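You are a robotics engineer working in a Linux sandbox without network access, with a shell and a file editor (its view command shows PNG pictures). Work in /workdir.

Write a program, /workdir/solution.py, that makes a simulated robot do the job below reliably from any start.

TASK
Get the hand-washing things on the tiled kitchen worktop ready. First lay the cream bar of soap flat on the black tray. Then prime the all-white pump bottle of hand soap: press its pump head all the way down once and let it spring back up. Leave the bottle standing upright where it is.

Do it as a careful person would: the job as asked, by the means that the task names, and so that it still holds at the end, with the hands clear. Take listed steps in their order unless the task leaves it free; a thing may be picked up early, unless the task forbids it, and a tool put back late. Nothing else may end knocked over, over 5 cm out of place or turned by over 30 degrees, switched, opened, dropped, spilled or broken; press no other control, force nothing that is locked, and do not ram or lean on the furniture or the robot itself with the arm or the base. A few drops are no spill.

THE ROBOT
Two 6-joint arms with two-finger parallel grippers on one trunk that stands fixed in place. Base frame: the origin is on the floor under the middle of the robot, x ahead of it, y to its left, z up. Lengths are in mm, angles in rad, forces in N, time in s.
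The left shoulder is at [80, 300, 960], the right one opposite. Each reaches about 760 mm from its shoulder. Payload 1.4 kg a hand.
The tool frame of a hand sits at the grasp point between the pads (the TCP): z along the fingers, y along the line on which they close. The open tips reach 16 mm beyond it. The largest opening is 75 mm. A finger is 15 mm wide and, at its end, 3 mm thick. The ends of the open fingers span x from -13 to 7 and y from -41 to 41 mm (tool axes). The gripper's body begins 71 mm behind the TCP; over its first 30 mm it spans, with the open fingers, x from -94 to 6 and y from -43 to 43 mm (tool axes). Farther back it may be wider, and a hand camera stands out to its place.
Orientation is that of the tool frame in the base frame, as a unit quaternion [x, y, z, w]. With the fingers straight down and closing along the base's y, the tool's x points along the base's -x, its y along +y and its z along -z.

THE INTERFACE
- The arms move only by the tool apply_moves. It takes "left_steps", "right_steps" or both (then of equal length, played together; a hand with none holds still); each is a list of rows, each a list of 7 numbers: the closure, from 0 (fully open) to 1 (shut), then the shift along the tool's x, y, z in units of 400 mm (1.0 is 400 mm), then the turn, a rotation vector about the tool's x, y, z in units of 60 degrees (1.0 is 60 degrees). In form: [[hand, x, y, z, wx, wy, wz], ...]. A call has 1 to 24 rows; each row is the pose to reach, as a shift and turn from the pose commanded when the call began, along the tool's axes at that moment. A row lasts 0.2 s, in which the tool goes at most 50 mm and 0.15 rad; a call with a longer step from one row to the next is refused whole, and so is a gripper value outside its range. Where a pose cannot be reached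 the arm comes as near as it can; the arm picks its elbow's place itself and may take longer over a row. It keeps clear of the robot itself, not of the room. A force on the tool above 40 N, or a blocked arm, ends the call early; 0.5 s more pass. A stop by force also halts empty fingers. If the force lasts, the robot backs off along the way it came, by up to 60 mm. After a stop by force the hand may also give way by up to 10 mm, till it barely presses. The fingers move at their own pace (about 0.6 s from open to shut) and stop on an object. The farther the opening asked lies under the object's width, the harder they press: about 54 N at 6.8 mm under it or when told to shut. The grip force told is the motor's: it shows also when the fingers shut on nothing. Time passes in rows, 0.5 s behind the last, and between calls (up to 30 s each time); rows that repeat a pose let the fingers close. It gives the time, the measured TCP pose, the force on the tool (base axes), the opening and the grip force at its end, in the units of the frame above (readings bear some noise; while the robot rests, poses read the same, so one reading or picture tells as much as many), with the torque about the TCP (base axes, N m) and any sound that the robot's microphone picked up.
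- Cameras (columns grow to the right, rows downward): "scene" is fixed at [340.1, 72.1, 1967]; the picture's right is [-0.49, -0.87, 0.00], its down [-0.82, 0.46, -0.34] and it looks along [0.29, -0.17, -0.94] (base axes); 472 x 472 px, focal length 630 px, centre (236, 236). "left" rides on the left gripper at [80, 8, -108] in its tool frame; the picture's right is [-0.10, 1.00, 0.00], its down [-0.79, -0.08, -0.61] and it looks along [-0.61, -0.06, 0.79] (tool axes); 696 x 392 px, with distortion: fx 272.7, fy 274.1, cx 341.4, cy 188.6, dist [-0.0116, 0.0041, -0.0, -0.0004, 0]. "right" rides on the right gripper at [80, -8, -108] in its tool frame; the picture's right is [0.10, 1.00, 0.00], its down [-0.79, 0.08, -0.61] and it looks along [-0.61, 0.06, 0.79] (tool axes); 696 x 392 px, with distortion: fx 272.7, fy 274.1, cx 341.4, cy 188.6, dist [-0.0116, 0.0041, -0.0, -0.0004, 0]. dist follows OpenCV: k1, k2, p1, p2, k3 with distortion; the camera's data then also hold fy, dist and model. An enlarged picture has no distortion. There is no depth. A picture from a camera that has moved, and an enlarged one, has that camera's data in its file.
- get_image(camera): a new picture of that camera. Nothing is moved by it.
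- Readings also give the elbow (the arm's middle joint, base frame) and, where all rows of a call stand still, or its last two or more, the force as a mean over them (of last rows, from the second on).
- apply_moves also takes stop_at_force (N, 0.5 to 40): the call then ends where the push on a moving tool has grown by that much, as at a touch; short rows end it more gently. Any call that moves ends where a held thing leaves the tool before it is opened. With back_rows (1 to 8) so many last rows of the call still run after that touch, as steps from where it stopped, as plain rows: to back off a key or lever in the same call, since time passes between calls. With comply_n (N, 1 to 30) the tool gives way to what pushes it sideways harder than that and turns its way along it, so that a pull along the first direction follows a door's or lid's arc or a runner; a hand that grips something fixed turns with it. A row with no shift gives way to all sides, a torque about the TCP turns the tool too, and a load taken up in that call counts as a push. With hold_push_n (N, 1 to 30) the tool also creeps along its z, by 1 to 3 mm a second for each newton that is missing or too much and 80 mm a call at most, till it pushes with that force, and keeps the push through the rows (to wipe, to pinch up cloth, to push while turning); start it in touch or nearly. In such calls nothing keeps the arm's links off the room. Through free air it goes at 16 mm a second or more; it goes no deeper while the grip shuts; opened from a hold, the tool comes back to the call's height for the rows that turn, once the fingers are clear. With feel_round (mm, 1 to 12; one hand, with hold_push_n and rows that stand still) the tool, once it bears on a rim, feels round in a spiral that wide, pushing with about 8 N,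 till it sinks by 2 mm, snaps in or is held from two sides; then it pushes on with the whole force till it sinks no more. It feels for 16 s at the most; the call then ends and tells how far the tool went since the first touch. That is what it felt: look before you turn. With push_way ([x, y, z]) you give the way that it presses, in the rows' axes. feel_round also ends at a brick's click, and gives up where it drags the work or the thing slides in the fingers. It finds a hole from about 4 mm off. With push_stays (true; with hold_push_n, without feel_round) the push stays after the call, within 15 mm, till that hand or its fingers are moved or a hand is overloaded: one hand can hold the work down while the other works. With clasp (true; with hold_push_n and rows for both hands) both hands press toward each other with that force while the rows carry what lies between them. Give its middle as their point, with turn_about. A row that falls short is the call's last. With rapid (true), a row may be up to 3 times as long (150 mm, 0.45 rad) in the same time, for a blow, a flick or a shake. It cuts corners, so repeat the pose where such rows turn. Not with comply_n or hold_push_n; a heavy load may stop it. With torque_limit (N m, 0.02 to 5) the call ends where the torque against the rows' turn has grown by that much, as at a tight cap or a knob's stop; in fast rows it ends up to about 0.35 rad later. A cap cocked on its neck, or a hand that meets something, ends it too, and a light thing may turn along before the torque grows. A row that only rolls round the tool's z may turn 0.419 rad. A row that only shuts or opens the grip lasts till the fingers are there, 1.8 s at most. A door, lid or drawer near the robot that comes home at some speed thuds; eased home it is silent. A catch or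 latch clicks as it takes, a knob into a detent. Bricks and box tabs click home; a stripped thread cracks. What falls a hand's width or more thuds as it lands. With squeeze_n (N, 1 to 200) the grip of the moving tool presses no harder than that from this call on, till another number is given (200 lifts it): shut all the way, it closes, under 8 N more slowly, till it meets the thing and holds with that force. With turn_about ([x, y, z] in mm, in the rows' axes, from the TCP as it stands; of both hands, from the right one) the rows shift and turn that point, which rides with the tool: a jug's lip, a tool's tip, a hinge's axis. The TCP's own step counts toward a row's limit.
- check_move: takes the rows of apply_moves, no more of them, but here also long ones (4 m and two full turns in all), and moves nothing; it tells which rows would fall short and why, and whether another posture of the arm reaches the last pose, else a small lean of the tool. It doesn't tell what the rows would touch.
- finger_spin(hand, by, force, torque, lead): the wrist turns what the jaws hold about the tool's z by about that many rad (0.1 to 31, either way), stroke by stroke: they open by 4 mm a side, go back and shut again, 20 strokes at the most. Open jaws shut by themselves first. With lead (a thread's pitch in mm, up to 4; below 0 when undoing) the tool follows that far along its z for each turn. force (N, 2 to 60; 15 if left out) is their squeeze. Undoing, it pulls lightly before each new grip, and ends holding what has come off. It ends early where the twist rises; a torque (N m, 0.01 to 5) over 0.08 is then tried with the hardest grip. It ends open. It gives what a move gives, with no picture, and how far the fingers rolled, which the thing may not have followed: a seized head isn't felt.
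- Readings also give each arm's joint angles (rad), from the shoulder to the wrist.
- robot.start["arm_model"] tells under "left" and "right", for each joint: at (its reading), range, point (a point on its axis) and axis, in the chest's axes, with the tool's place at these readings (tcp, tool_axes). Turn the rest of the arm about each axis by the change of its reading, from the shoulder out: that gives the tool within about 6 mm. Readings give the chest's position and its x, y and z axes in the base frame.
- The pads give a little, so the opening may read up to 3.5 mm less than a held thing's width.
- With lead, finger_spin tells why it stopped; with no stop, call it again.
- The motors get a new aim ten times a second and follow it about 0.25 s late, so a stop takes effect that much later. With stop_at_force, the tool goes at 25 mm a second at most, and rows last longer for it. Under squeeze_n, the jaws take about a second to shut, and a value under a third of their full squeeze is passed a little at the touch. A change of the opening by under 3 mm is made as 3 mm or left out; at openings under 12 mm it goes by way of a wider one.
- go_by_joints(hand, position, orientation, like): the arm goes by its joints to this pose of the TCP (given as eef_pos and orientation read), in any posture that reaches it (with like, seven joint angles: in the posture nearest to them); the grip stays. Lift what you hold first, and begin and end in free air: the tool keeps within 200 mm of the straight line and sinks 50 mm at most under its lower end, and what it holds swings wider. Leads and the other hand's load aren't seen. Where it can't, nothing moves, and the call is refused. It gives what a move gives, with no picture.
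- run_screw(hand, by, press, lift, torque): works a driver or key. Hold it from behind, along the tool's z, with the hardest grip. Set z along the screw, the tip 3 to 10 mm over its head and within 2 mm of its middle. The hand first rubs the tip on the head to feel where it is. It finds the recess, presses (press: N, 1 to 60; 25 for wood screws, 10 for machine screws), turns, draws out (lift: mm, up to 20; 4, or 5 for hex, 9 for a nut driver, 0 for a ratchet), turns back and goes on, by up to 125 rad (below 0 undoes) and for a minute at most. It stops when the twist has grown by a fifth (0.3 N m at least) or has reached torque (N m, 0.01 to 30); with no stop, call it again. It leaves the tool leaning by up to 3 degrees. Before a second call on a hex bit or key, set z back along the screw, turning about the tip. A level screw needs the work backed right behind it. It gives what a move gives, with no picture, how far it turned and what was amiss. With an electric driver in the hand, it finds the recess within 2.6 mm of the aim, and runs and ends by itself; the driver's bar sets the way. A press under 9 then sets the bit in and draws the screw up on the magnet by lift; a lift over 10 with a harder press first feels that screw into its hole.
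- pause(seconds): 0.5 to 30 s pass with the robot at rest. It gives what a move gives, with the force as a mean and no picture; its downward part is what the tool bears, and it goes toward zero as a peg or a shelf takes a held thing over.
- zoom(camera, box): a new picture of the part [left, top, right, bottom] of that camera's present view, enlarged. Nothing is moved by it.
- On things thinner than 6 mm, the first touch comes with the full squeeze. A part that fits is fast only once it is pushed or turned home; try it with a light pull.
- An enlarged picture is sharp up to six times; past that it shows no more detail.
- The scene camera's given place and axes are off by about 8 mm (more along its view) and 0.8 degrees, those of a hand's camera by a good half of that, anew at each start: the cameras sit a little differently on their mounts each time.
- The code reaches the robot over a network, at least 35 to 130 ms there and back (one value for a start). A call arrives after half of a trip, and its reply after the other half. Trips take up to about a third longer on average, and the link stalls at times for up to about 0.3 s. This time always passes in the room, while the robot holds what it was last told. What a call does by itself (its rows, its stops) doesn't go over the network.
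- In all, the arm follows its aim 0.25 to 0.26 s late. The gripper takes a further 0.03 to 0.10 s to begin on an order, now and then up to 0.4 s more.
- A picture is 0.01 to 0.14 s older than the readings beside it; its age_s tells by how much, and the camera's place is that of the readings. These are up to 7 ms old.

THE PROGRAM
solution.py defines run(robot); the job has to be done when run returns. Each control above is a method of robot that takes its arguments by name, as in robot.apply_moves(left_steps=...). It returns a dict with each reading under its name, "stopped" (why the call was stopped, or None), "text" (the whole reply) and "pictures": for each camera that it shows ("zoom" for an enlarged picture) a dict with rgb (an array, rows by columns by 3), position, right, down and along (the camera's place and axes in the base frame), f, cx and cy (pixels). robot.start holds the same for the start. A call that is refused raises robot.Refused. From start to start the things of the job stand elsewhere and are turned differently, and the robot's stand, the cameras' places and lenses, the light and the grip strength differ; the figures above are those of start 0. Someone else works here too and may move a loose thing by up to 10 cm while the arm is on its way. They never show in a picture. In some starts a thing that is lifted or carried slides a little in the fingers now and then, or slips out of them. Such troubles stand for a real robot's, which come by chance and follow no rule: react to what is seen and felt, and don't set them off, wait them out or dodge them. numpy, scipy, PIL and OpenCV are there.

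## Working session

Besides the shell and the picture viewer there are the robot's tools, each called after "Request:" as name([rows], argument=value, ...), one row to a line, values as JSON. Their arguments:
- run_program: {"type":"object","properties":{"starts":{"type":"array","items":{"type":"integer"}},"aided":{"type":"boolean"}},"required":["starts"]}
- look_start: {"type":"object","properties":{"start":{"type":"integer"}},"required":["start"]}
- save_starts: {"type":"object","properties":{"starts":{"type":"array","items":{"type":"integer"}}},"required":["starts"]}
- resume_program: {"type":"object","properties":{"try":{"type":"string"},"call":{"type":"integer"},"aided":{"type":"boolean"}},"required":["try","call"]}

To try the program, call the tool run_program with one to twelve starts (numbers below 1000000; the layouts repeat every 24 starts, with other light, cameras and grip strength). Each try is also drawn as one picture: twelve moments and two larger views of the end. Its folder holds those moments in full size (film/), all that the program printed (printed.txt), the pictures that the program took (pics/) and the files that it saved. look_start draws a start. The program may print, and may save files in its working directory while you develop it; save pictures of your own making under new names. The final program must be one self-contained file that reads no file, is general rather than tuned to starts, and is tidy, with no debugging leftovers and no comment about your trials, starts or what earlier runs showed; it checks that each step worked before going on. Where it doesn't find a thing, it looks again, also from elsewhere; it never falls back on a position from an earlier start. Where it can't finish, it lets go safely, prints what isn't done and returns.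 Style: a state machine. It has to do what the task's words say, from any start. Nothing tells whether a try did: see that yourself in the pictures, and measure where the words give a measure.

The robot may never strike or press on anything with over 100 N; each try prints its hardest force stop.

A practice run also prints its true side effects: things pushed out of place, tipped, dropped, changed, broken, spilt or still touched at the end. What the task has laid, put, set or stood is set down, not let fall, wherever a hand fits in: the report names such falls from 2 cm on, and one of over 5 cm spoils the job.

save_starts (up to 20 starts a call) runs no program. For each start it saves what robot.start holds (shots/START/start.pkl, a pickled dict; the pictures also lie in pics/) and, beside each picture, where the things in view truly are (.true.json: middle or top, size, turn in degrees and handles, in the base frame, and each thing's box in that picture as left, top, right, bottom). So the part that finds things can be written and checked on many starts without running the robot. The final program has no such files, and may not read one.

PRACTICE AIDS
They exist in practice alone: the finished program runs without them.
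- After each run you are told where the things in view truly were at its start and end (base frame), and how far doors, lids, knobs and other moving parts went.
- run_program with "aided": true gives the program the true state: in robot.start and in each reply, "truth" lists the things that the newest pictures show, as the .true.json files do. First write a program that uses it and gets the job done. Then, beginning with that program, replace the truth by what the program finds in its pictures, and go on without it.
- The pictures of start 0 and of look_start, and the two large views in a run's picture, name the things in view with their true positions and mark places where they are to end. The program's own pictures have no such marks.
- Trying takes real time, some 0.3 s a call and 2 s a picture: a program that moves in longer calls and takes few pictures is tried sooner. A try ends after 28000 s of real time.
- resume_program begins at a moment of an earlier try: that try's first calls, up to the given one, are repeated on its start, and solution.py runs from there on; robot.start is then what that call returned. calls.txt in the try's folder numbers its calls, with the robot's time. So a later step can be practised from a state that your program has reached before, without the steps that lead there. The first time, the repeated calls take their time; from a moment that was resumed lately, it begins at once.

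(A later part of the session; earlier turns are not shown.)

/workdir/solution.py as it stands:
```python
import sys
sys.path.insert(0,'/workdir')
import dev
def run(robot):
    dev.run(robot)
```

```bash
cd /workdir && ls && wc -l parts/* && cat parts/p5*.py
```

```text
__pycache__
build.sh
dev.py
drag.py
exp_drag.py
exp_hold.py
exp_look.py
final.py
kin.py
main.py
parts
parts_push
pics
reg.py
runs
shots
solution.py
start0
tools
view
xp.py
  218 parts/p1_base.py
  346 parts/p2_vision.py
  127 parts/p3_tiles.py
  249 parts/p4_arm.py
  379 parts/p5_plan.py
  485 parts/p6_job.py
 1804 total


# ---------------------------------------------------------------- keeping clear

def both(a, b):
    """Signed distance from a solid bounded by two distances that stand square to each other."""
    return np.hypot(np.maximum(a, 0), np.maximum(b, 0)) + np.minimum(np.maximum(a, b), 0)


@dataclass
class Layout:
    """Where the things are, each as (x, y, yaw), and the height of what the soap lies on."""
    tray: np.ndarray
    bottle: np.ndarray
    soap: np.ndarray = None
    soap_base: float = TOP

    def off_tray(self, points):
        return outside(local(self.tray, points), TRAY_HALF, TRAY_CORNER)

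    def off_bottle(self, points):
        return outside(local(self.bottle, points), BOTTLE_HALF, 7)

    def gap(self, points, touching=()):
        """How far these points are from all things but those named, less a margin for each."""
        z = points[..., 2]
        tray, axis = self.off_tray(points), np.linalg.norm(points[..., :2] - self.bottle[:2], axis=-1)
        gaps = {'top': both(FRONT - 20 - points[..., 0], z - TOP) - 1,
                'floor': both(tray, z - TRAY_FLOOR) - 1,
                'rim': both(np.abs(tray + 3) - 3, z - TRAY_RIM) - 2,
                'bottle': both(self.off_bottle(points), z - TRAY_FLOOR - BOTTLE_HEIGHT - 10) - 10,
                'pump': both(axis - SPOUT - 4, np.abs(z - HEAD + 15) - 15) - 8}
        if self.soap is not None:
            gaps['soap'] = both(outside(local(self.soap, points), SOAP_HALF - 9, 1),
                                np.abs(z - self.soap_base - SOAP_HEIGHT / 2) - 3) - 9 - 4
        return np.min([gap for name, gap in gaps.items() if name not in touching], 0)

    def clearance(self, arm, poses, balls, touching=()):
        """The least gap of the hand and the forearm in each of these poses."""
        p, R, joints, _ = arm.kinematics.chain(arm.joints(poses))
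        shares = np.linspace(0.4, 1, 4)[:, None]
        forearm = joints[..., 2:3, :] * (1 - shares) + joints[..., 3:4, :] * shares
        centres = np.concatenate([p[..., None, :] + balls[:, :3] @ transposed(R), forearm], -2) + arm.base_offset()
        return (self.gap(centres, touching) - np.r_[balls[:, 3], np.full(4, FOREARM_RADIUS)]).min(-1)


def soap_outline(places):
    corners = outline(SOAP_HALF, SOAP_CORNER, steps=3)
    return placed(np.asarray(places)[..., None, :], np.r_[corners, (corners[2::3] + np.roll(corners[::3], -1, 0)) / 2])


def strain(arm, poses):
    """A cost for poses near the end of the arm's reach; infinite beyond it."""
    slack = arm.kinematics.slack(arm.joints(poses))
    return np.where(slack > 0.04, 14 * np.maximum(0.24 - slack, 0), np.inf)


def cheapest(costs, further, batch=100):
    """The index and total of the least cost, with further(indices) added to it; or (None, inf)."""
    order = np.argsort(costs)[:np.isfinite(costs).sum()]
    best, least = None, np.inf
    for first in range(0, len(order), batch):
        indices = order[first:first + batch]
        if costs[indices[0]] >= least:
            break
        totals = costs[indices] + further(indices)
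        if totals.min() < least:
            best, least = indices[totals.argmin()], totals.min()
    return best, least


def crowding(clearance, wanted):
    return np.where(clearance >= 0, 3 * np.maximum(1 - clearance / wanted, 0), np.inf)


LOW_THINGS = ['top', 'floor', 'rim', 'soap']
SWINGS = np.radians([0, -4, 4])
DISTANCES = np.arange(780, 399, -20)


def withdrawn(arm, poses, distance, swing=0.0):
    """The poses drawn in toward the shoulder to at most this distance, and swung round it."""
    bearing = arm.kinematics.bearing(poses) + swing
    points = np.minimum(arm.kinematics.distance(poses), distance)[..., None] * level(bearing)
    return poses_at(points + arm.kinematics.base * [1, 1, 0] + poses[..., :3] * UP,
                    poses[..., 3] + swing, poses[..., 4], poses[..., 5])


def way_out(arm, layout, poses, balls):
    """The gap to the bottle in the best lane by which the hand can be drawn in from each of these poses."""
    lanes = withdrawn(arm, poses[:, None, None], DISTANCES, SWINGS[:, None])
    return layout.clearance(arm, lanes, balls, LOW_THINGS).min(-1).max(-1)


def find_route(arm, layout, goal, hold=None):
    """Poses that lead the hand to the goal round the bottle; with the soap, low and over the worktop."""
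    start, balls = arm.pose(), hand_balls(arm.opening) if hold is None else hold.balls(arm.opening)
    distance, rise, first, last = combinations(DISTANCES, [0] if hold else [0, 25, 60, 120], SWINGS, SWINGS)
    legs = [withdrawn(arm, raised(end, rise), limit, swing) for end, limit, swing in
            ((start, np.inf, first), (start, distance, first), (goal, distance, last), (goal, np.inf, last))]
    routes = np.stack(np.broadcast_arrays(start, *legs, goal), 1)
    least_gap = min(layout.clearance(arm, np.array([start, goal]), balls, LOW_THINGS).min(), 0) - 1

    def further(k):
        poses = np.array([line(route, 14) for route in routes[k]])
        apart = np.min([np.linalg.norm(poses[..., :3] - end[:3], axis=-1) for end in (start, goal)], 0)
        beside = layout.clearance(arm, poses, balls, LOW_THINGS)
        gaps = beside if hold else layout.clearance(arm, poses, balls)
        costs = np.maximum(np.minimum(0.5 * apart, 15 if hold else 30) - gaps, 0).max(1)
        if hold:
            costs += np.clip(np.minimum(FRONT - poses[..., 0], layout.off_tray(poses) + 10), 0, 30).max(1)
        stretched = (arm.kinematics.slack(arm.joints(poses)) < 0) & (apart > 20)
        return np.where((beside < least_gap).any(1), np.inf, costs + 30 * stretched.any(1))

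    best, _ = cheapest(np.linalg.norm(np.diff(routes[..., :3], axis=1), axis=-1).sum(1) / 100, further, 40)
    if best is None:
        raise Trouble(f'there is no way for the {arm.hand} arm')
    return routes[best, 1:]


# ---------------------------------------------------------------- planning the moves

LOOKOUT_BOXES = [[left, 0, left + 300, 170] for left in (60, 198, 336)]


def plan_lookouts(arm):
    """Poses before the worktop's edge from which the hand's camera looks over it, under the fingers."""
    tips = [[FRONT - 50, y * np.sign(arm.kinematics.base[1]), TOP + 190] for y in (220, 80)]
    return poses_at(np.array(tips), arm.kinematics.bearing(np.array(tips)), 32 * DEG)


def plan_survey(arm, layout, tiles):
    """Poses well clear of everything from which the hand's camera sees many tiles, the best first."""
    bearing, distance, tilt = combinations(np.arange(-45, 46, 5) * DEG, np.arange(500, 621, 20), np.radians([25, 35]))
    tips = arm.kinematics.base * [1, 1, 0] + distance[:, None] * level(bearing) + (TOP + 75) * UP
    poses = poses_at(tips, bearing, tilt)
    poses = poses[(strain(arm, poses) == 0) & (layout.clearance(arm, poses, hand_balls(OPENING)) > 45)]
    points = tiles.points[::12, ::12].reshape(-1, 3)
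    points = points[tiles.room(points) > 15]
    counts = []
    for p, R in zip(*tool_frame(poses)):
        view = arm.first_view.moved(p + R @ arm.camera_place, R @ arm.first_view.R)
        counts.append(tiles.in_sight(view, points).sum())
    return poses[np.argsort(counts)[::-1]]


@dataclass
class Hold:
    """How the soap is held: the fingers' tilt, and their tips' place along it and above its underside."""
    tilt: float
    along: float
    cost: float
    height: float = 5.0

    def poses(self, places, base, skew=0.0, lean=0.0):
        """The poses that hold the soap at these places; their yaw points away from the arm."""
        tips = placed(places, np.array([self.along, 0, self.height])) + np.multiply.outer(base, UP)
        return poses_at(tips, places[..., 2] + skew, self.tilt + lean)

    def balls(self, opening):
        """The hand with the soap in it."""
        soap = np.transpose(combinations([-25, 0, 25], [-12, 12], [12])) - [self.along, 0, self.height]
        return np.r_[hand_balls(opening), np.c_[soap @ attitude(0, self.tilt) + TIP, np.full(6, 13)]]


HOLDS = [Hold(36 * DEG, -3, 0), Hold(28 * DEG, -3, 0), Hold(42 * DEG, -4, 0.5), Hold(20 * DEG, -2, 1),
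         Hold(46 * DEG, -8, 2), Hold(48 * DEG, -14, 4), Hold(49 * DEG, -19, 7)]


def drawn_back(poses, distance):
    """The poses drawn back along the fingers."""
    back = -distance * tool_frame(poses)[1][..., 2]
    return poses + np.concatenate([back, 0 * back], -1)


def plan_grasp(arm, layout, hold):
    """The pose in which this arm takes the soap with this hold, and its cost."""
    bearing = arm.kinematics.bearing(layout.soap)
    skew, rise = combinations(np.radians([0, -6, 6, -12, 12]), [0, 3, 6, 10, 14])
    place = np.r_[layout.soap[:2], bearing + half_turns(layout.soap[2] - bearing)]
    poses = hold.poses(np.tile(place, (len(skew), 1)), layout.soap_base + rise, skew)
    balls = hand_balls(OPENING)

    def further(k):
        gaps = [layout.clearance(arm, drawn_back(poses[k], back), balls, ['soap']) for back in (0, 20, 50)]
        lane = way_out(arm, layout, raised(poses[k], 30), hold.balls(OPENING))
        return crowding(np.min(gaps, 0), 1) + crowding(lane, 8)

    costs = hold.cost + (skew / (7 * DEG)) ** 2 + rise + strain(arm, poses)
    on_rim = np.ptp(np.sign(layout.off_tray(soap_outline(place)) + 3)) > 0
    best, cost = cheapest(np.where(on_rim | (rise <= 3), costs, np.inf), further)
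    return (None if best is None else poses[best]), cost


def plan_put(arm, layout, hold, places, base, costs):
    """The best of these places to lay the held soap down at: the pose, the place and the cost."""
    options = [(0, 0), (0, 3), (4, 0), (4, 4), (7, 5), (9, 9)]
    lean, rise = np.repeat(options, len(places), 0).T
    places, costs = np.tile(places, (len(options), 1)), np.tile(costs, len(options))
    poses = hold.poses(places, base + rise, lean=lean * DEG)
    opening = 2 * SOAP_HALF[1] + LEEWAY - 1

    def further(k):
        gaps = [layout.clearance(arm, moved, hand_balls(opening), ['soap', 'floor'])
                for moved in (poses[k], raised(poses[k], 30), drawn_back(poses[k], 50))]
        costs = crowding(np.min(gaps, 0), 3)
        free = np.isfinite(costs)
        costs[free] += crowding(way_out(arm, layout, raised(poses[k][free], 30), hold.balls(opening)), 8)
        return costs

    best, cost = cheapest(costs + 0.7 * lean + 0.5 * rise + strain(arm, raised(poses, 10)), further)
    return (None, None, cost) if best is None else (poses[best], places[best], cost)


def places_before(arm, points, turns):
    """Soap places at these points, turned by each of these angles from the arm's bearing."""
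    yaws = arm.kinematics.bearing(points)[:, None] + turns
    return np.c_[np.repeat(points[:, :2], len(turns), 0), yaws.ravel()]


def plan_put_on_tray(arm, layout, hold):
    points = placed(layout.tray, np.transpose(combinations(np.arange(-117, 118, 6), np.arange(-66, 67, 4), [0])))
    places = places_before(arm, points[arm.kinematics.distance(points) < 750], np.arange(-40, 41, 10) * DEG)
    edges = soap_outline(places)
    inside = -layout.off_tray(edges).max(-1, initial=-np.inf) - TRAY_WALL
    apart = layout.off_bottle(edges).min(-1, initial=np.inf)
    costs = np.maximum(20 - inside, 0) ** 2 / 25 + np.maximum(40 - apart, 0) ** 2 / 130
    costs += np.linalg.norm(places[:, :2] - layout.soap[:2], axis=1) / 200
    usable = (inside > 2) & (apart > 6)
    return plan_put(arm, layout, hold, places[usable], TRAY_FLOOR, costs[usable])


class Handiness:
    """Judges how well the soap lies for being taken: in mm beyond an easy reach, so less is better."""
    TURNS = np.arange(0, 91, 5) * DEG

    def __init__(self, arms, layout, tiles):
        self.arms, self.layout, self.tiles = arms, layout, tiles
        tray_costs = [min(hold.cost + plan_put_on_tray(arm, layout, hold)[2] for hold in HOLDS[2::2]) for arm in arms]
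        if not np.isfinite(min(tray_costs)):
            raise OutOfReach('no place on the tray is within reach')
        self.placers = [arm for arm, cost in zip(arms, tray_costs) if cost <= min(tray_costs) + 6]
        kinematics, distances = arms[0].kinematics, np.arange(350, 760, 2.0)
        turns, distance = np.meshgrid(self.TURNS, distances, indexing='ij')
        places = np.dstack([kinematics.base[0] + distance, kinematics.base[1] + 0 * distance, turns])
        slack = kinematics.slack(kinematics.inverse(*tool_frame(HOLDS[4].poses(places, TOP))))
        self.reach = np.where(slack > 0.1, distance, distances[0]).max(1)

    def overreach(self, arm, places):
        """How far the soap lies beyond where this arm takes it easily, turned as it is."""
        turned = np.abs(half_turns(places[..., 2] - arm.kinematics.bearing(places)))
        return arm.kinematics.distance(places) - np.interp(turned, self.TURNS, self.reach)

    def hindrance(self, arm, places):
        """How much the tray is in the way of the hand, which lies low on the arm's side of the soap."""
        hand = places - 110 * level(arm.kinematics.bearing(places))
        return np.clip(70 - self.layout.off_tray(hand), 0, 60) * np.clip(self.overreach(arm, places) / 80, 0.2, 1)

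    def room(self, places):
        """How far the soap lies from the tray and from the ends of the tiles."""
        edges = soap_outline(places)
        return np.minimum(self.tiles.room(edges), self.layout.off_tray(edges)).min(-1)

    def __call__(self, places, arms):
        costs = [np.maximum(self.overreach(arm, places), -35) + self.hindrance(arm, places)
                 + 12 * (arm not in self.placers) for arm in arms]
        beside_tray = self.layout.off_tray(soap_outline(places)).min(-1)
        return np.min(costs, 0) + np.maximum(25 - beside_tray, 0)


def plan_put_on_tiles(arm, layout, hold, handiness):
    """A place on the tiles from which an arm that reaches the tray can take the soap."""
    points = np.transpose(combinations(np.arange(FRONT + 30, 700, 10), np.arange(-330, 330, 10), [0]))
    places = places_before(arm, points, np.arange(-60, 61, 10) * DEG)
    room = handiness.room(places)
    places, room = places[room > 8], room[room > 8]
    costs = (handiness(places, handiness.placers) + 35) / 5 + np.maximum(25 - room, 0) / 5
    costs += np.linalg.norm(places[:, :2] - layout.soap[:2], axis=1) / 200
    return plan_put(arm, layout, hold, places, TOP, costs)


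DRAG_FORCE = 4.5
DRAG_LENGTHS = np.arange(20, 161, 10.0)


def top_edges(soap):
    """Points along the four rounded edges of the soap's top, and the headings in which they face."""
    half = SOAP_HALF - 7.5
    sides = [(k * np.pi / 2, half[k % 2], along) for k in range(4)
             for along in np.linspace(-1, 1, 15 if k % 2 else 5) * (half[1 - k % 2] - 7)]
    facing, out, along = np.transpose(sides)
    points = apply(turn(2, facing), np.c_[out, along, np.full(len(out), TOP + SOAP_HEIGHT)])
    return placed(soap, points), facing + soap[2]


def hooks(arm, layout):
    """Poses with the lower of the shut fingers sloping down over a far edge of the soap.

    Gives the poses, the points of the edge, the headings in which those face, and costs.
    """
    points, facings = top_edges(layout.soap)
    edge, swing, tilt, roll, beyond = combinations(range(len(points)), np.arange(-28, 29, 7) * DEG,
                                                   np.arange(54, 75, 2) * DEG, np.radians([-84, 84]), [16, 11, 7])
    heading = arm.kinematics.bearing(layout.soap) + swing
    contact = np.c_[np.full(len(edge), UNDERSIDE), -np.sign(roll) * (1.4 + TAPER * beyond), TIP[2] - beyond]
    poses = poses_at(points[edge] + apply(attitude(heading, tilt, roll), TIP - contact), heading, tilt, roll)
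    across = np.cos(facings[edge] - heading)
    slope = (np.pi / 2 - tilt - TAPER) / np.maximum(across, 0.3)
    costs = (np.maximum(0.33 - slope, 0) / 0.06) ** 2 + ((16 - beyond) / 3) ** 2 + 6 * (1 - across) + strain(arm, poses)
    usable = (across > 0.35) & np.isfinite(costs)
    return poses[usable], points[edge][usable], facings[edge][usable], costs[usable]


def plan_drag(arm, layout, handiness):
    """The drag that leaves the soap handiest: first pose, last pose and cost."""
    soap, balls = layout.soap, hand_balls(0)
    poses, points, facings, costs = hooks(arm, layout)
    usable = layout.clearance(arm, raised(poses, -3), balls, ['soap']) >= 0
    poses, points, facings, costs = poses[usable], points[usable], facings[usable], costs[usable]
    headings = np.arange(0, 360, 10) * DEG
    shifts = DRAG_LENGTHS[:, None] * level(headings)[:, None]
    cramped = np.maximum.accumulate(np.maximum(min(handiness.room(soap) - 1, 10) - handiness.room(soap + shifts), 0), 1)
    outcomes = handiness(soap + shifts, handiness.arms) + 10 * cramped + 0.06 * DRAG_LENGTHS
    outcomes[outcomes > max(handiness(soap, handiness.arms) - 5, 30)] = np.inf
    slant = np.abs((headings - facings[:, None]) % (2 * np.pi) - np.pi)
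    aside = local(np.c_[np.tile(soap[:2], (len(headings), 1)), headings], points[:, None])[..., 1]
    costs = np.where(slant < 36 * DEG, costs[:, None] + (slant / (12 * DEG)) ** 2 + (aside / 8) ** 2, np.inf)
    costs = 2 * costs[..., None] + outcomes

    def ends(k):
        hook, heading, length = np.unravel_index(k, costs.shape)
        return poses[hook], poses[hook] + np.pad(shifts[heading, length], [(0, 0)] * np.ndim(k) + [(0, 3)])

    def further(k):
        first, last = ends(k)
        way = first + np.multiply.outer(np.linspace(0, 1, 7), last - first)
        costs = 2 * crowding(layout.clearance(arm, raised(way, -3), balls, ['soap']).min(0), 6)
        costs += np.where(np.isfinite(strain(arm, way)).all(0), 0, np.inf)
        free = np.isfinite(costs)
        for end in first[free], last[free]:
            costs[free] += crowding(way_out(arm, layout, raised(end, 20), balls), 8)
        return costs

    best, cost = cheapest(costs.ravel(), further, 300)
    return (None, None, cost) if best is None else (*ends(best), cost)


def press_force(arm, q, contact):
    """The force to press with: as much as any pump needs, as far as the soft wrist can give it.

    A wrist that stays 0.45 rad from its aim counts as blocked; it goes near that only where force is scarce.
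    """
    per_newton = np.abs(arm.kinematics.give(q, 1.0, contact)[..., 3])
    return np.minimum(PRESS_FORCE, np.interp(per_newton, [0.016, 0.025], [0.40, 0.44]) / per_newton)


def plan_press(arm, layout, head):
    """The pose with the fingers lying flat across the pump head, and its cost.

    The nearer the wrist is to the pump, the harder the hand can press; so the fingers reach
    well past the head, and come from the side if the arm is long enough for that.
    """
    swing, tilt, beyond = combinations(np.arange(-55, 56, 5), np.arange(88, 97, 2), np.arange(0, 39, 2))
    contact = np.c_[np.full(len(tilt), UNDERSIDE), 0 * tilt, TIP[2] - beyond]
    heading = arm.kinematics.bearing(head) + swing * DEG
    poses = poses_at(head + apply(attitude(heading, tilt * DEG), TIP - contact), heading, tilt * DEG)
    poses = raised(poses, PUMP_RADIUS * np.abs(tilt - 90) * DEG)
    weak = (PRESS_FORCE - press_force(arm, arm.joints(poses), contact)) ** 2 / 7
    costs = weak + (swing / 50) ** 2 + ((tilt - 88) / 6) ** 2 + ((beyond - 30) / 16) ** 2
    costs += strain(arm, raised(poses, 8))
    balls = hand_balls(PRESS_OPENING)

    def further(k):
        stops = raised(poses[k], -PUMP_STROKE), raised(drawn_back(poses[k], 110), 15)
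        gaps = [layout.clearance(arm, stop, balls, ['pump']) for stop in stops]
        return crowding(np.min(gaps, 0), 15) + strain(arm, stops[1])

    best, cost = cheapest(costs, further)
    return (None if best is None else poses[best]), cost
```

```bash
cd /workdir && cat tools/plantest.py tools/dragtest.py tools/ed.py build.sh final.py; ls runs | tail -20
```

```text
import sys,time,pickle; sys.path[:0]=['/workdir','/workdir/tools']
from main import *; from data import *; from mont import *
np.set_printoptions(precision=0,suppress=True,linewidth=200)
LAY=pickle.load(open('/workdir/tools/layouts.pkl','rb'))
class Rb: pass
D=np.array([1,1,1/DEG]); P6=np.array([1,1,1,1/DEG,1/DEG,1/DEG])
def setup(s):
    d=load(s); r=Rb(); r.start=d['start']; arms=[Arm(r,h) for h in('left','right')]
    tiles=Tiles([View(m) for m in d['maps']]); v=View(d['scene']); tray=fit_tray(v,tray_places(v)[0][1])[0]
    e=np.r_[tray[:2]-LAY[s]['tray'][:2],0]
    class T:
        def room(self,p): return tiles.room(p[...,:2]+e[:2])
    return arms,T(),Layout(LAY[s]['tray'],LAY[s]['bottle'],LAY[s]['soap'])
if __name__=='__main__':
  for s in map(int,sys.argv[1:]) if sys.argv[1:] else range(24):
    arms,tiles,L=setup(s); t=time.time(); out=f'{s}: '
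    for it in range(9):
        try: H=Handiness(arms,L,tiles)
        except Trouble as e: out+=str(e); break
        if it==0: out+='placers '+''.join(a.hand[0] for a in H.placers)+' room %.0f '%H.room(L.soap)
        G=[(c,a,h,p) for a in arms for h in HOLDS for p,c in [plan_grasp(a,L,h)] if p is not None]
        F=sorted([(c+c2,c,a.hand,h,pp,pl) for c,a,h,p in G if a in H.placers for pp,pl,c2 in [plan_put_on_tray(a,L,h)] if pp is not None],key=lambda x:x[0])
        if F:
            c,c1,hand,h,pp,pl=F[0]; out+=f'| {hand[0]} tray {c1:.1f}+{c-c1:.1f} t{h.tilt/DEG:.0f}->{pp[4]/DEG:.0f} z{pp[2]:.0f}'; break
        if G:
            c,a,h,p=min(G,key=lambda x:x[0]); pp,pl,c2=plan_put_on_tiles(a,L,h,H)
            if pp is not None: out+=f'| {a.hand[0]} relay {c:.1f}+{c2:.1f} {pl*D}'; L.soap=pl; continue
        f,l,c,a=min([(*plan_drag(a,L,H),a) for a in arms],key=lambda x:x[2])
        if f is None: out+='| no push'; break
        n=np.linalg.norm((l-f)[:2]); h0=H(L.soap,arms); L.soap=L.soap+np.r_[(l-f)[:2]*0.95,0]
        out+=f'| {a.hand[0]} drag t{f[4]/DEG:.0f} {n:.0f}mm {h0:.0f}->{H(L.soap,arms):.0f} '
    print(out,'%.1fs'%(time.time()-t))
  print(H.reach)
from plantest import *
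from multiprocessing import Pool
def episode(a):
    s,seed=a; rng=np.random.default_rng(seed+100*s)
    arms,tiles,L=setup(s); H=Handiness(arms,L,tiles); t=time.time()
    if seed>=10:
        while True:
            p=L.soap+np.r_[rng.uniform(40,100)*level(rng.uniform(0,7))[:2],0]
            if H.room(p)>3 and min(a.kinematics.distance(p) for a in arms)<765: L.soap=p; break
    mu=rng.uniform(0.15,0.45); out=f'{s}/{seed} mu{mu:.1f} '
    def st(): return '('+' '.join('%.0f/%.0f'%(a.kinematics.distance(L.soap),half_turns(L.soap[2]-a.kinematics.bearing(L.soap))/DEG) for a in arms)+')'
    out+=st()
    for it in range(13):
        G=[(c,a.hand[0]) for a in arms for h in HOLDS for p,c in [plan_grasp(a,L,h)] if p is not None]
        if G: out+=' grasp %.1f %s'%min(G); break
        f,l,c,a=min([(*plan_drag(a,L,H),a) for a in arms],key=lambda x:x[2])
        if f is None: out+='| no push'; break
        n=np.linalg.norm((l-f)[:2]); L.soap=L.soap+np.r_[(l-f)[:2]*0.92,rng.normal(0,0.1)]
        out+=f' {a.hand[0]}{f[4]/DEG:.0f}:{n:.0f}[{c-H(L.soap,arms):.0f}]'+st()
    return out+' %.0fs'%(time.time()-t)
if __name__=='__main__':
    for o in Pool(2).imap(episode,eval(sys.argv[1])): print(o,flush=True)
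def sub(path, old, new):
    path='/workdir/parts/'+{1:'p1_base',2:'p2_vision',3:'p3_tiles',4:'p4_arm',5:'p5_plan',6:'p6_job'}[path]+'.py' if isinstance(path,int) else path
    s=open(path).read()
    assert s.count(old)==1, (path, s.count(old), old)
    open(path,'w').write(s.replace(old,new))
def cut(path, first, nxt, new):
    """replace from the text `first` up to (not including) `nxt`"""
    path='/workdir/parts/'+{1:'p1_base',2:'p2_vision',3:'p3_tiles',4:'p4_arm',5:'p5_plan',6:'p6_job'}[path]+'.py' if isinstance(path,int) else path
    s=open(path).read()
    assert s.count(first)==1, (path, s.count(first), first)
    a=s.index(first); b=len(s) if nxt is None else s.index(nxt,a+1)
    open(path,'w').write(s[:a]+new+s[b:])
cd /workdir && cat parts/p*.py > main.py
"""main.py without the development notes -> solution.py"""
import re,ast
s=open('/workdir/main.py').read()
s=s.replace("def note(*a):\n    pass\n\n\n","")
s=re.sub(r'(?m)^ +note\(.*\n','',s)
assert not re.search(r'(?<![.\w])note\((?!self)',s)
tree=ast.parse(s)
names={n.id for n in ast.walk(tree) if isinstance(n,ast.Name) and isinstance(n.ctx,ast.Load)}|{n.attr for n in ast.walk(tree) if isinstance(n,ast.Attribute)}
for n in ast.walk(tree):
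    if isinstance(n,(ast.FunctionDef,ast.ClassDef)) and n.name not in names and not n.name.startswith('__'): print('unused',n.name)
    if isinstance(n,ast.FunctionDef):
        load={m.id for m in ast.walk(n) if isinstance(m,ast.Name) and isinstance(m.ctx,ast.Load)}
        for m in ast.walk(n):
            if isinstance(m,ast.Name) and isinstance(m.ctx,ast.Store) and m.id not in load and m.id!='_': print('unused local',n.name,m.id)
for n in tree.body:
    if isinstance(n,ast.Assign) and isinstance(n.targets[0],ast.Name) and n.targets[0].id not in names: print('unused',n.targets[0].id)
print('long lines',[i+1 for i,l in enumerate(s.split('\n')) if len(l)>120],'total',s.count('\n'))
open('/workdir/solution.py','w').write(s)
055_start1156
055_start123
056_start18
056_start2
056_start21
056_start6
057_start1134
057_start1156
058_start2400
058_start2401
058_start2402
058_start2403
058_start2404
058_start2405
058_start2406
058_start2407
058_start2408
058_start2409
058_start2410
058_start2411
```

```bash
cd /workdir && cat parts/p6*.py
```

```text
# ---------------------------------------------------------------- looking from above

class Overhead:
    """The fixed camera over the worktop."""

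    def __init__(self, robot):
        self.robot = robot
        self.correction = np.zeros(3)
        self.given = View(robot.start['pictures']['scene'])

    def corrected(self, picture):
        view = View(picture)
        return view.moved(view.p + self.correction, view.R)

    def whole(self):
        return self.corrected(self.robot.get_image(camera='scene')['pictures']['scene'])

    def around(self, point, reach):
        """An enlarged view of all within this reach of the point."""
        half = reach * self.given.scale(point)
        middle = np.clip(self.given.project(point - self.correction), half, self.given.size - half)
        box = np.r_[middle - half, middle + half].tolist()
        return self.corrected(self.robot.zoom(camera='scene', box=box)['pictures']['zoom'])

    def sweep(self, shift=0.0):
        """Enlarged views that together cover the worktop before the robot."""
        return [self.around(np.array([x + shift, y + shift, TOP]), 160) for x in (620, 820) for y in (-270, -30, 210)]

    def closer(self, view, point, reach, balls=NO_BALLS):
        """The best view of a point that this view shows: an enlarged one, if it is from this camera."""
        return self.around(point, reach).behind(balls) if np.allclose(view.R, self.given.R) else view

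    def find_distance(self, others):
        """Correct the camera's place along its view by the size at which it sees the tray."""
        place = self.find_tray([self.whole(), *others])
        _, height, _ = fit_tray(self.around(np.r_[place[:2], TOP], 200), place, rise=15)
        self.correction += self.given.R[:, 2] * (height - TOP) / -self.given.R[2, 2]

    def find_tray(self, views):
        for view in views:
            place, _, merit = max((fit_tray(view, guess) for _, guess in tray_places(view)), key=lambda fit: fit[2])
            if merit > 0.4:
                return place
        raise NotInSight('the tray is not in sight')

    def find_bottle(self, views, tray, balls):
        for view in views:
            fits = []
            for _, guess in bottle_places(self.closer(view, np.r_[tray[:2], TOP + 60], 240, balls), tray):
                near = self.closer(view, np.r_[guess[:2], TOP + 90], 90, balls)
                place, merit = fit_bottle(near, tray, guess)
                note('bottle', place, merit, share_in_sight(near, BOTTLE_SHAPE, place, TRAY_FLOOR))
                if share_in_sight(near, BOTTLE_SHAPE, place, TRAY_FLOOR) > 0.35:
                    fits.append((merit, place))
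            merit, place = max(fits, key=lambda fit: fit[0], default=(0, None))
            if merit > 0.66:
                return place
        raise NotInSight('no upright bottle is in sight')

    def find_things(self, others=(), balls=NO_BALLS):
        """The tray's and the bottle's places, from above, where these balls hide a part, or in other views."""
        views = [self.whole().behind(balls), *others]
        tray = self.find_tray(views)
        return tray, self.find_bottle(views, tray, balls)

    def confirms(self, layout, balls):
        """Whether the tray and the bottle are still in their places, as far as they can be seen."""
        view = self.around(np.r_[layout.tray[:2], TOP + 40], 190).behind(balls)
        tray, _, merit = fit_tray(view, layout.tray)
        note('watch', tray - layout.tray, merit, share_in_sight(view, TRAY_SHAPE, layout.tray, TOP))
        if merit < 0.4 or shift(tray, layout.tray) > 4:
            return False
        share = share_in_sight(view, BOTTLE_SHAPE, layout.bottle, TRAY_FLOOR)
        bottle, merit = fit_bottle(view, layout.tray, layout.bottle)
        note('     ', bottle - layout.bottle, merit, share)
        return share < 0.25 or merit > 0.5 and shift(bottle, layout.bottle, 0) < 10

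    def find_soap(self, layout, tiles, views, guesses=()):
        """The soap's place and the height of what it lies on, or None."""
        def base(place):
            return TRAY_FLOOR if layout.off_tray(place) < 0 else TOP

        def possible(place, view):
            lies = layout.off_tray(place) < 10 or tiles.room(place[None])[0] > 0
            return lies and layout.off_bottle(place) > 20 and view.scale(np.r_[place[:2], TOP]) > 0.8

        bottle = np.array([[*layout.bottle[:2], TRAY_FLOOR + z, 34] for z in range(20, 161, 20)])
        found = [(score, place, view) for view in views for score, place in soap_places(view) if possible(place, view)]
        found = sorted(found, key=lambda f: -f[0])[:6] + [(0, guess, views[0].behind(bottle)) for guess in guesses]
        fits = [(*fit_soap(view, place, base(place)), view) for _, place, view in found]
        fits = [(place, merit, view) for place, merit, view in fits if merit > 0.2 and possible(place, view)]
        for place, _, view in sorted(fits, key=lambda fit: -fit[1])[:2]:
            view = self.closer(view, np.r_[place[:2], TOP + 12], 80, bottle)
            place, merit = fit_soap(view, place, base(place), shift=3)
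            share = share_in_sight(view, SOAP_SHAPE, place, base(place))
            note('found', place, merit, share)
            if merit > 0.42 + 0.2 * (1 - share) and share > 0.4 and possible(place, view):
                return place, base(place)
        return None


class Pump:
    """The middle of the pump head's top, as the pictures from a hand tell it ever better."""

    def __init__(self, bottle):
        self.head, self.doubt = np.r_[bottle[:2], HEAD], np.diag([5.0, 5.0, 12.0]) ** 2
        self.yaw, self.contact = bottle[2], None

    def direction(self, view):
        seen, merit = fit_pump(view, self.head, self.yaw)
        note('pump', seen - self.head, merit)
        if merit < 0.33:
            raise Trouble('the pump head is not where it was')
        return (seen - view.p) / np.linalg.norm(seen - view.p)

    def sight(self, view):
        """Draw the estimate toward the line of sight; a wide miss puts the earlier sightings in doubt."""
        ray = self.direction(view)
        across = np.eye(3) - np.outer(ray, ray)
        miss = across @ (view.p - self.head)
        doubt = self.doubt + (2 + max(np.linalg.norm(miss) - 4, 0) ** 2) * np.eye(3)
        self.doubt = np.linalg.inv(np.linalg.inv(doubt) + across)
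        self.head = self.head + self.doubt @ miss

    def under_fingers(self, arm):
        """Where the head lies under the fingers that rest on it, in the tool frame."""
        p, R = arm.calibration.frame(arm.q)
        ray = self.direction(arm.picture()) @ R
        self.contact = arm.camera_place + ray * (UNDERSIDE - arm.camera_place[0]) / min(ray[0], -0.1)
        self.head = p + R @ self.contact + UP
        return self.contact


# ---------------------------------------------------------------- the job

MOST_STEPS = 120
MOST_TROUBLES = 12


def note(*a):
    pass


def shift(place, former, radius=100):
    """How far a thing has moved, counting its turn at this radius."""
    return np.linalg.norm(place[:2] - former[:2]) + radius * abs(half_turns(place[2] - former[2]))


class Job:
    """The state machine: each state is a method that gives the next state."""

    def __init__(self, robot):
        self.robot = robot
        self.arms = [Arm(robot, 'left'), Arm(robot, 'right')]
        self.overhead = Overhead(robot)
        self.tiles = self.layout = self.handiness = None
        self.arm = self.hold = self.pump = self.goal = self.trouble = None
        self.side_views = []
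        self.soap_laid = self.pressed = self.primed = False

    def run(self):
        state, steps, troubles = self.prepare, 0, 0
        while state is not None:
            steps += 1
            if steps > MOST_STEPS or troubles > MOST_TROUBLES:
                state = self.give_up
            try:
                state = state()
            except (Trouble, self.robot.Refused, ValueError, cv2.error) as trouble:
                print(f'{state.__name__}: {trouble}')
                self.trouble, troubles = trouble, troubles + (4 if isinstance(trouble, OutOfReach) else 1)
                state = None if state == self.give_up else self.recover
        if not self.soap_laid:
            print('Not done: the soap is not known to lie flat on the tray.')
        if not self.primed:
            print('Not done: the pump is not known to be primed.')

    # States

    def prepare(self):
        """Take both hands out of the overhead camera's view, and size up their own cameras."""
        rows = [[0, 0, 0, -rise / 400, 0, 0, 0] for rise in (20, 40, 60, 80)]
        self.robot.apply_moves(left_steps=rows, right_steps=rows)
        for arm in self.arms:
            arm.go_home()
            arm.find_fingers()
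        return self.survey

    def survey(self):
        """Find the tray, the bottle and the soap, and see what is left to do."""
        overhead, former, others, self.side_views = self.overhead, self.layout, self.side_views, []
        if former is None:
            overhead.find_distance(others)
        layout, found = Layout(*overhead.find_things(others)), None
        if former and shift(layout.tray, former.tray) < 4:
            view = overhead.around(np.r_[former.soap[:2], TOP], 130)
            found = overhead.find_soap(layout, self.tiles, [view], [former.soap])
        if found is None:
            views = overhead.sweep()
            self.tiles = Tiles(views)
            found = (overhead.find_soap(layout, self.tiles, views)
                     or overhead.find_soap(layout, self.tiles, overhead.sweep(50))
                     or overhead.find_soap(layout, self.tiles, others))
        if found is None:
            self.soap_laid = False
            raise NotInSight('the soap is not in sight')
        layout.soap, layout.soap_base = found
        self.layout = layout
        self.soap_laid = layout.off_tray(soap_outline(layout.soap)).max() < -TRAY_WALL + 2
        if not all(arm.calibration.frames for arm in self.arms):
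            return self.calibrate
        if not self.soap_laid:
            return self.choose
        return None if self.pressed else self.aim

    def search(self):
        """Look over the worktop with the hands' cameras, from before its edge."""
        self.tiles = Tiles(self.overhead.sweep())
        for arm in self.arms:
            self.arm = arm
            for pose in plan_lookouts(arm):
                arm.move(pose)
                view = self.tiles.locate(arm.past_fingers())
                if view is not None:
                    self.side_views += [arm.past_fingers(box).moved(view.p, view.R) for box in LOOKOUT_BOXES]
            self.retire()
        return self.survey

    def calibrate(self):
        """Before the arms come near anything, find where their hands truly are."""
        for arm in self.arms:
            if arm.calibration.frames:
                continue
            self.arm, poses = arm, plan_survey(arm, self.layout, self.tiles)
            while len(poses) and len(arm.calibration.frames) < 2:
                self.travel(find_route(arm, self.layout, poses[0]))
                located = arm.look(self.tiles)
                poses = poses[np.abs(poses[:, 3] - poses[0, 3]) > (22 if located else 8) * DEG]
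            self.retire()
        if not any(arm.calibration.frames for arm in self.arms):
            raise Trouble("the hands' cameras do not know the tiles again")
        self.arms = [arm for arm in self.arms if arm.calibration.frames]
        return self.survey

    def choose(self):
        """Take the soap to the tray if an arm can; else hand it on, or first drag it within reach."""
        layout = self.layout
        self.handiness = Handiness(self.arms, layout, self.tiles)
        grasps = [(cost, pose, arm, hold) for arm in self.arms for hold in HOLDS
                  for pose, cost in [plan_grasp(arm, layout, hold)] if pose is not None]
        plans = [(cost + self.plan_delivery(arm, hold)[2], pose, arm, hold) for cost, pose, arm, hold in grasps]
        cost, *plan = min(plans, key=lambda plan: plan[0], default=[np.inf])
        if np.isfinite(cost):
            self.goal, self.arm, self.hold = plan
            return self.pick
        plans = [(*plan_drag(arm, layout, self.handiness), arm) for arm in self.arms]
        first, last, cost, arm = min(plans, key=lambda plan: plan[2])
        if not np.isfinite(cost):
            raise OutOfReach('the soap is out of reach')
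        self.goal, self.arm = (first, last), arm
        return self.drag

    def drag(self):
        """Hook a finger over the soap's far edge, and draw the soap along the tiles."""
        arm, (first, last) = self.arm, self.goal
        arm.grip(1)
        self.approach(raised(first, 25))
        self.sight_soap()
        arm.move(raised(first, 10), stride=8)
        arm.settle(raised(first, 10))
        for pose in first, *line([first, last], int(np.linalg.norm(last - first) / 25) + 1):
            arm.bear_down(pose, DRAG_FORCE, stride=6)
            note('drag', arm.pose() - pose)
            if arm.pose()[2] < pose[2] - 10:
                raise Trouble('the finger has slipped off the soap')
        arm.move(raised(arm.pose(), 25), stride=8)
        self.retire()
        return self.survey

    def pick(self):
        """Take the soap across its width."""
        arm = self.arm
        arm.grip(0)
        self.approach(drawn_back(self.goal, 50))
        self.sight_soap()
        arm.move(drawn_back(self.goal, 12), self.goal, stride=10)
        arm.settle(self.goal)
        arm.grip(1)
        self.check_hold()
        return self.carry

    def carry(self):
        """Lift the soap just clear of the tray's rim, and bring it over the place for it."""
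        arm = self.arm
        lifted = self.lift()
        self.watch()
        self.goal, place, cost = self.plan_delivery(arm, self.hold)
        if not np.isfinite(cost):
            raise Trouble('there is no place for the soap within reach')
        above = np.r_[self.goal[:2], lifted[2], self.goal[3:]]
        self.travel(find_route(arm, self.layout, above, self.hold), stride=15)
        self.layout.soap = place
        arm.look(self.tiles)
        return self.put

    def put(self):
        """Lower the soap until it rests, and let go."""
        arm, near = self.arm, raised(self.goal, 16)
        self.check_hold()
        arm.move(near, stride=8)
        arm.settle(near)
        self.watch()
        self.check_hold()
        arm.move(raised(self.goal, -13), stride=5)
        note('put', arm.pose() - self.goal)
        arm.let_go()
        arm.move(drawn_back(arm.pose(), 50), stride=10)
        self.retire()
        return self.survey

    def aim(self):
        """Bring the fingers over the pump head, guided by the hand's camera."""
        self.pump = Pump(self.layout.bottle)
        pose, _, arm = min(((*plan_press(arm, self.layout, self.pump.head), arm) for arm in self.arms),
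                           key=lambda plan: plan[1])
        if pose is None:
            raise OutOfReach('the pump is out of reach')
        self.arm, self.goal = arm, pose - np.r_[self.pump.head, 0, 0, 0]
        arm.grip(1 - PRESS_OPENING / OPENING)
        self.approach(self.over_pump(110, 22))
        for back, height in (65, 22), (0, 18):
            arm.move(self.over_pump(back, height), stride=12)
            arm.settle(self.over_pump(back, height), 3)
            self.pump.sight(arm.picture())
        return self.touch

    def touch(self):
        """Rest the fingers lightly on the pump head, and see that they cover it."""
        arm = self.arm
        for _ in range(3):
            arm.move(self.over_pump(0, 6), stride=5)
            arm.bear_down(self.over_pump(0, 0), TOUCH_FORCE, stride=8)
            note('touch', arm.pose() - self.over_pump(0, 0), (arm.q[2] - Kinematics.STRAIGHT) / DEG)
            if arm.pose()[2] < self.over_pump(0, -14)[2]:
                raise Trouble('the fingers have missed the pump head')
            wanted = TIP - self.goal[:3] @ tool_frame(self.goal)[1]
            contact = self.pump.under_fingers(arm)
            note('contact', np.round(contact, 1).tolist(), np.round(wanted, 1).tolist())
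            if abs(contact[1]) < 3 and wanted[2] - 14 < contact[2] < min(wanted[2] + 8, TIP[2]):
                return self.press
            arm.move(self.over_pump(0, 10), stride=8)
            arm.settle(self.over_pump(0, 10))
        raise Trouble('the fingers do not come to lie on the pump head')

    def press(self):
        """Press the pump home and let it rise again, in one smooth stroke that is never repeated."""
        arm, touch, contact = self.arm, self.arm.pose(), self.pump.contact
        forces = np.interp(range(1, 25), [0, 9, 13, 24], [0, 1, 1, 0])
        forces = TOUCH_FORCE + forces * (press_force(arm, arm.q, contact) - TOUCH_FORCE)
        sunk = arm.readings(raised(touch, -np.minimum(forces - TOUCH_FORCE, PUMP_STROKE - 1)))
        stopped = arm.send(sunk + arm.kinematics.give(sunk, -forces, contact))
        self.pressed = True
        note('pressed', arm.pose() - touch, forces.max(), stopped)
        if stopped:
            arm.note(self.robot.pause(seconds=1))
        drift = self.pump.under_fingers(arm) - contact
        note('drift', np.round(drift, 1).tolist())
        if abs(arm.pose()[2] - touch[2]) > PUMP_STROKE / 2 or abs(drift[1]) > PUMP_RADIUS:
            raise Trouble('the pump head has not brought the fingers back up')
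        self.primed = True
        arm.rise(raised(touch, 22))
        arm.move(raised(drawn_back(touch, 110), 40), stride=15)
        self.retire()
        return self.survey

    def recover(self):
        """Step back and go on carrying if the soap is still held; else take the hand away and look anew."""
        arm = self.arm
        if arm is not None and arm.holds_soap():
            lifted = self.lift()
            back = np.clip(lifted[0] - FRONT - 30, 0, 60)
            arm.move(withdrawn(arm, lifted, arm.kinematics.distance(lifted) - back), stride=12)
            return self.carry
        self.clear_away()
        return self.search if isinstance(self.trouble, NotInSight) and arm is None else self.survey

    def give_up(self):
        """Set down what is held, and take the hand away."""
        arm = self.arm
        if arm is not None and arm.holds_soap():
            pose = arm.pose()
            arm.move(raised(pose, TOP + self.hold.height - 5 - pose[2]), stride=5)
        self.clear_away()

    # Steps that several states share

    def plan_delivery(self, arm, hold):
        """Where this arm puts the soap: on the tray, or else on the tiles for the other arm."""
        if arm in self.handiness.placers:
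            pose, place, cost = plan_put_on_tray(arm, self.layout, hold)
            if pose is not None:
                return pose, place, cost
        pose, place, cost = plan_put_on_tiles(arm, self.layout, hold, self.handiness)
        return pose, place, cost + 100

    def watch(self):
        """Look past the arm whether someone has moved the tray or the bottle."""
        layout, balls = self.layout, self.arm.balls()
        if self.overhead.confirms(layout, balls):
            return
        tray, bottle = self.overhead.find_things(balls=balls)
        if shift(tray, layout.tray) > 4 or shift(bottle, layout.bottle, 0) > 10:
            layout.tray, layout.bottle = tray, bottle
            raise Trouble('the tray or the bottle has been moved')

    def travel(self, route, stride=30):
        """Go along the route, and watch before each stretch that leads toward the bottle."""
        arm = self.arm
        poses = line([arm.pose(), *route], 16)
        way = np.cumsum(np.linalg.norm(np.diff([arm.pose(), *poses], axis=0)[:, :3], axis=1))
        gaps = self.layout.clearance(arm, poses, hand_balls(arm.opening), LOW_THINGS)
        risky = (gaps < 100) & (np.diff(gaps, prepend=gaps[0]) < 0)
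        first, watched = 0, -np.inf
        for k in np.flatnonzero(risky):
            if way[k] > watched + 80:
                if k > first:
                    arm.move(*poses[first:k], stride=stride)
                self.watch()
                first, watched = k, way[k]
        arm.move(*poses[first:], stride=stride)

    def approach(self, pose):
        self.travel(find_route(self.arm, self.layout, pose))
        self.arm.settle(pose, 3)
        self.watch()

    def lift(self):
        """Raise the held soap just above the tray's rim; gives that pose."""
        arm = self.arm
        lifted = raised(arm.pose(), TRAY_RIM + self.hold.height + 15 - arm.pose()[2])
        arm.rise(lifted)
        arm.settle(lifted, 4)
        self.check_hold()
        return lifted

    def retire(self):
        arm = self.arm
        over_worktop = self.layout is not None and arm.pose()[0] > FRONT - 40
        arm.move(*(find_route(arm, self.layout, arm.home) if over_worktop else [arm.home]))
        arm.go_home()
        self.arm = None

    def clear_away(self):
        """Free the hand from whatever it grips or lies on, and retire it."""
        arm = self.arm
        if arm is not None:
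            arm.note(self.robot.pause(seconds=1))
            arm.let_go()
            arm.rise(raised(arm.pose(), 25))
            self.retire()

    def sight_soap(self):
        """Fix the hand's place by the tiles, and look past the arm whether the soap is still there."""
        layout = self.layout
        self.arm.look(self.tiles)
        view = self.overhead.around(np.r_[layout.soap[:2], TOP + 12], 80).behind(self.arm.balls())
        share = share_in_sight(view, SOAP_SHAPE, layout.soap, layout.soap_base)
        place, merit = fit_soap(view, layout.soap, layout.soap_base, shift=3)
        note('soap', place - layout.soap, merit, share)
        if share > 0.35 and (merit < 0.1 or merit > 0.4 and shift(place, layout.soap, 30) > 9):
            raise Trouble('the soap has been moved')

    def over_pump(self, back, height):
        """The pose for pressing, drawn back along the fingers and raised."""
        return raised(drawn_back(self.goal + np.r_[self.pump.head, 0, 0, 0], back), height)

    def check_hold(self):
        if not self.arm.holds_soap():
            raise Trouble(f'the {self.arm.hand} hand does not hold the soap')


def run(robot):
    Job(robot).run()
```

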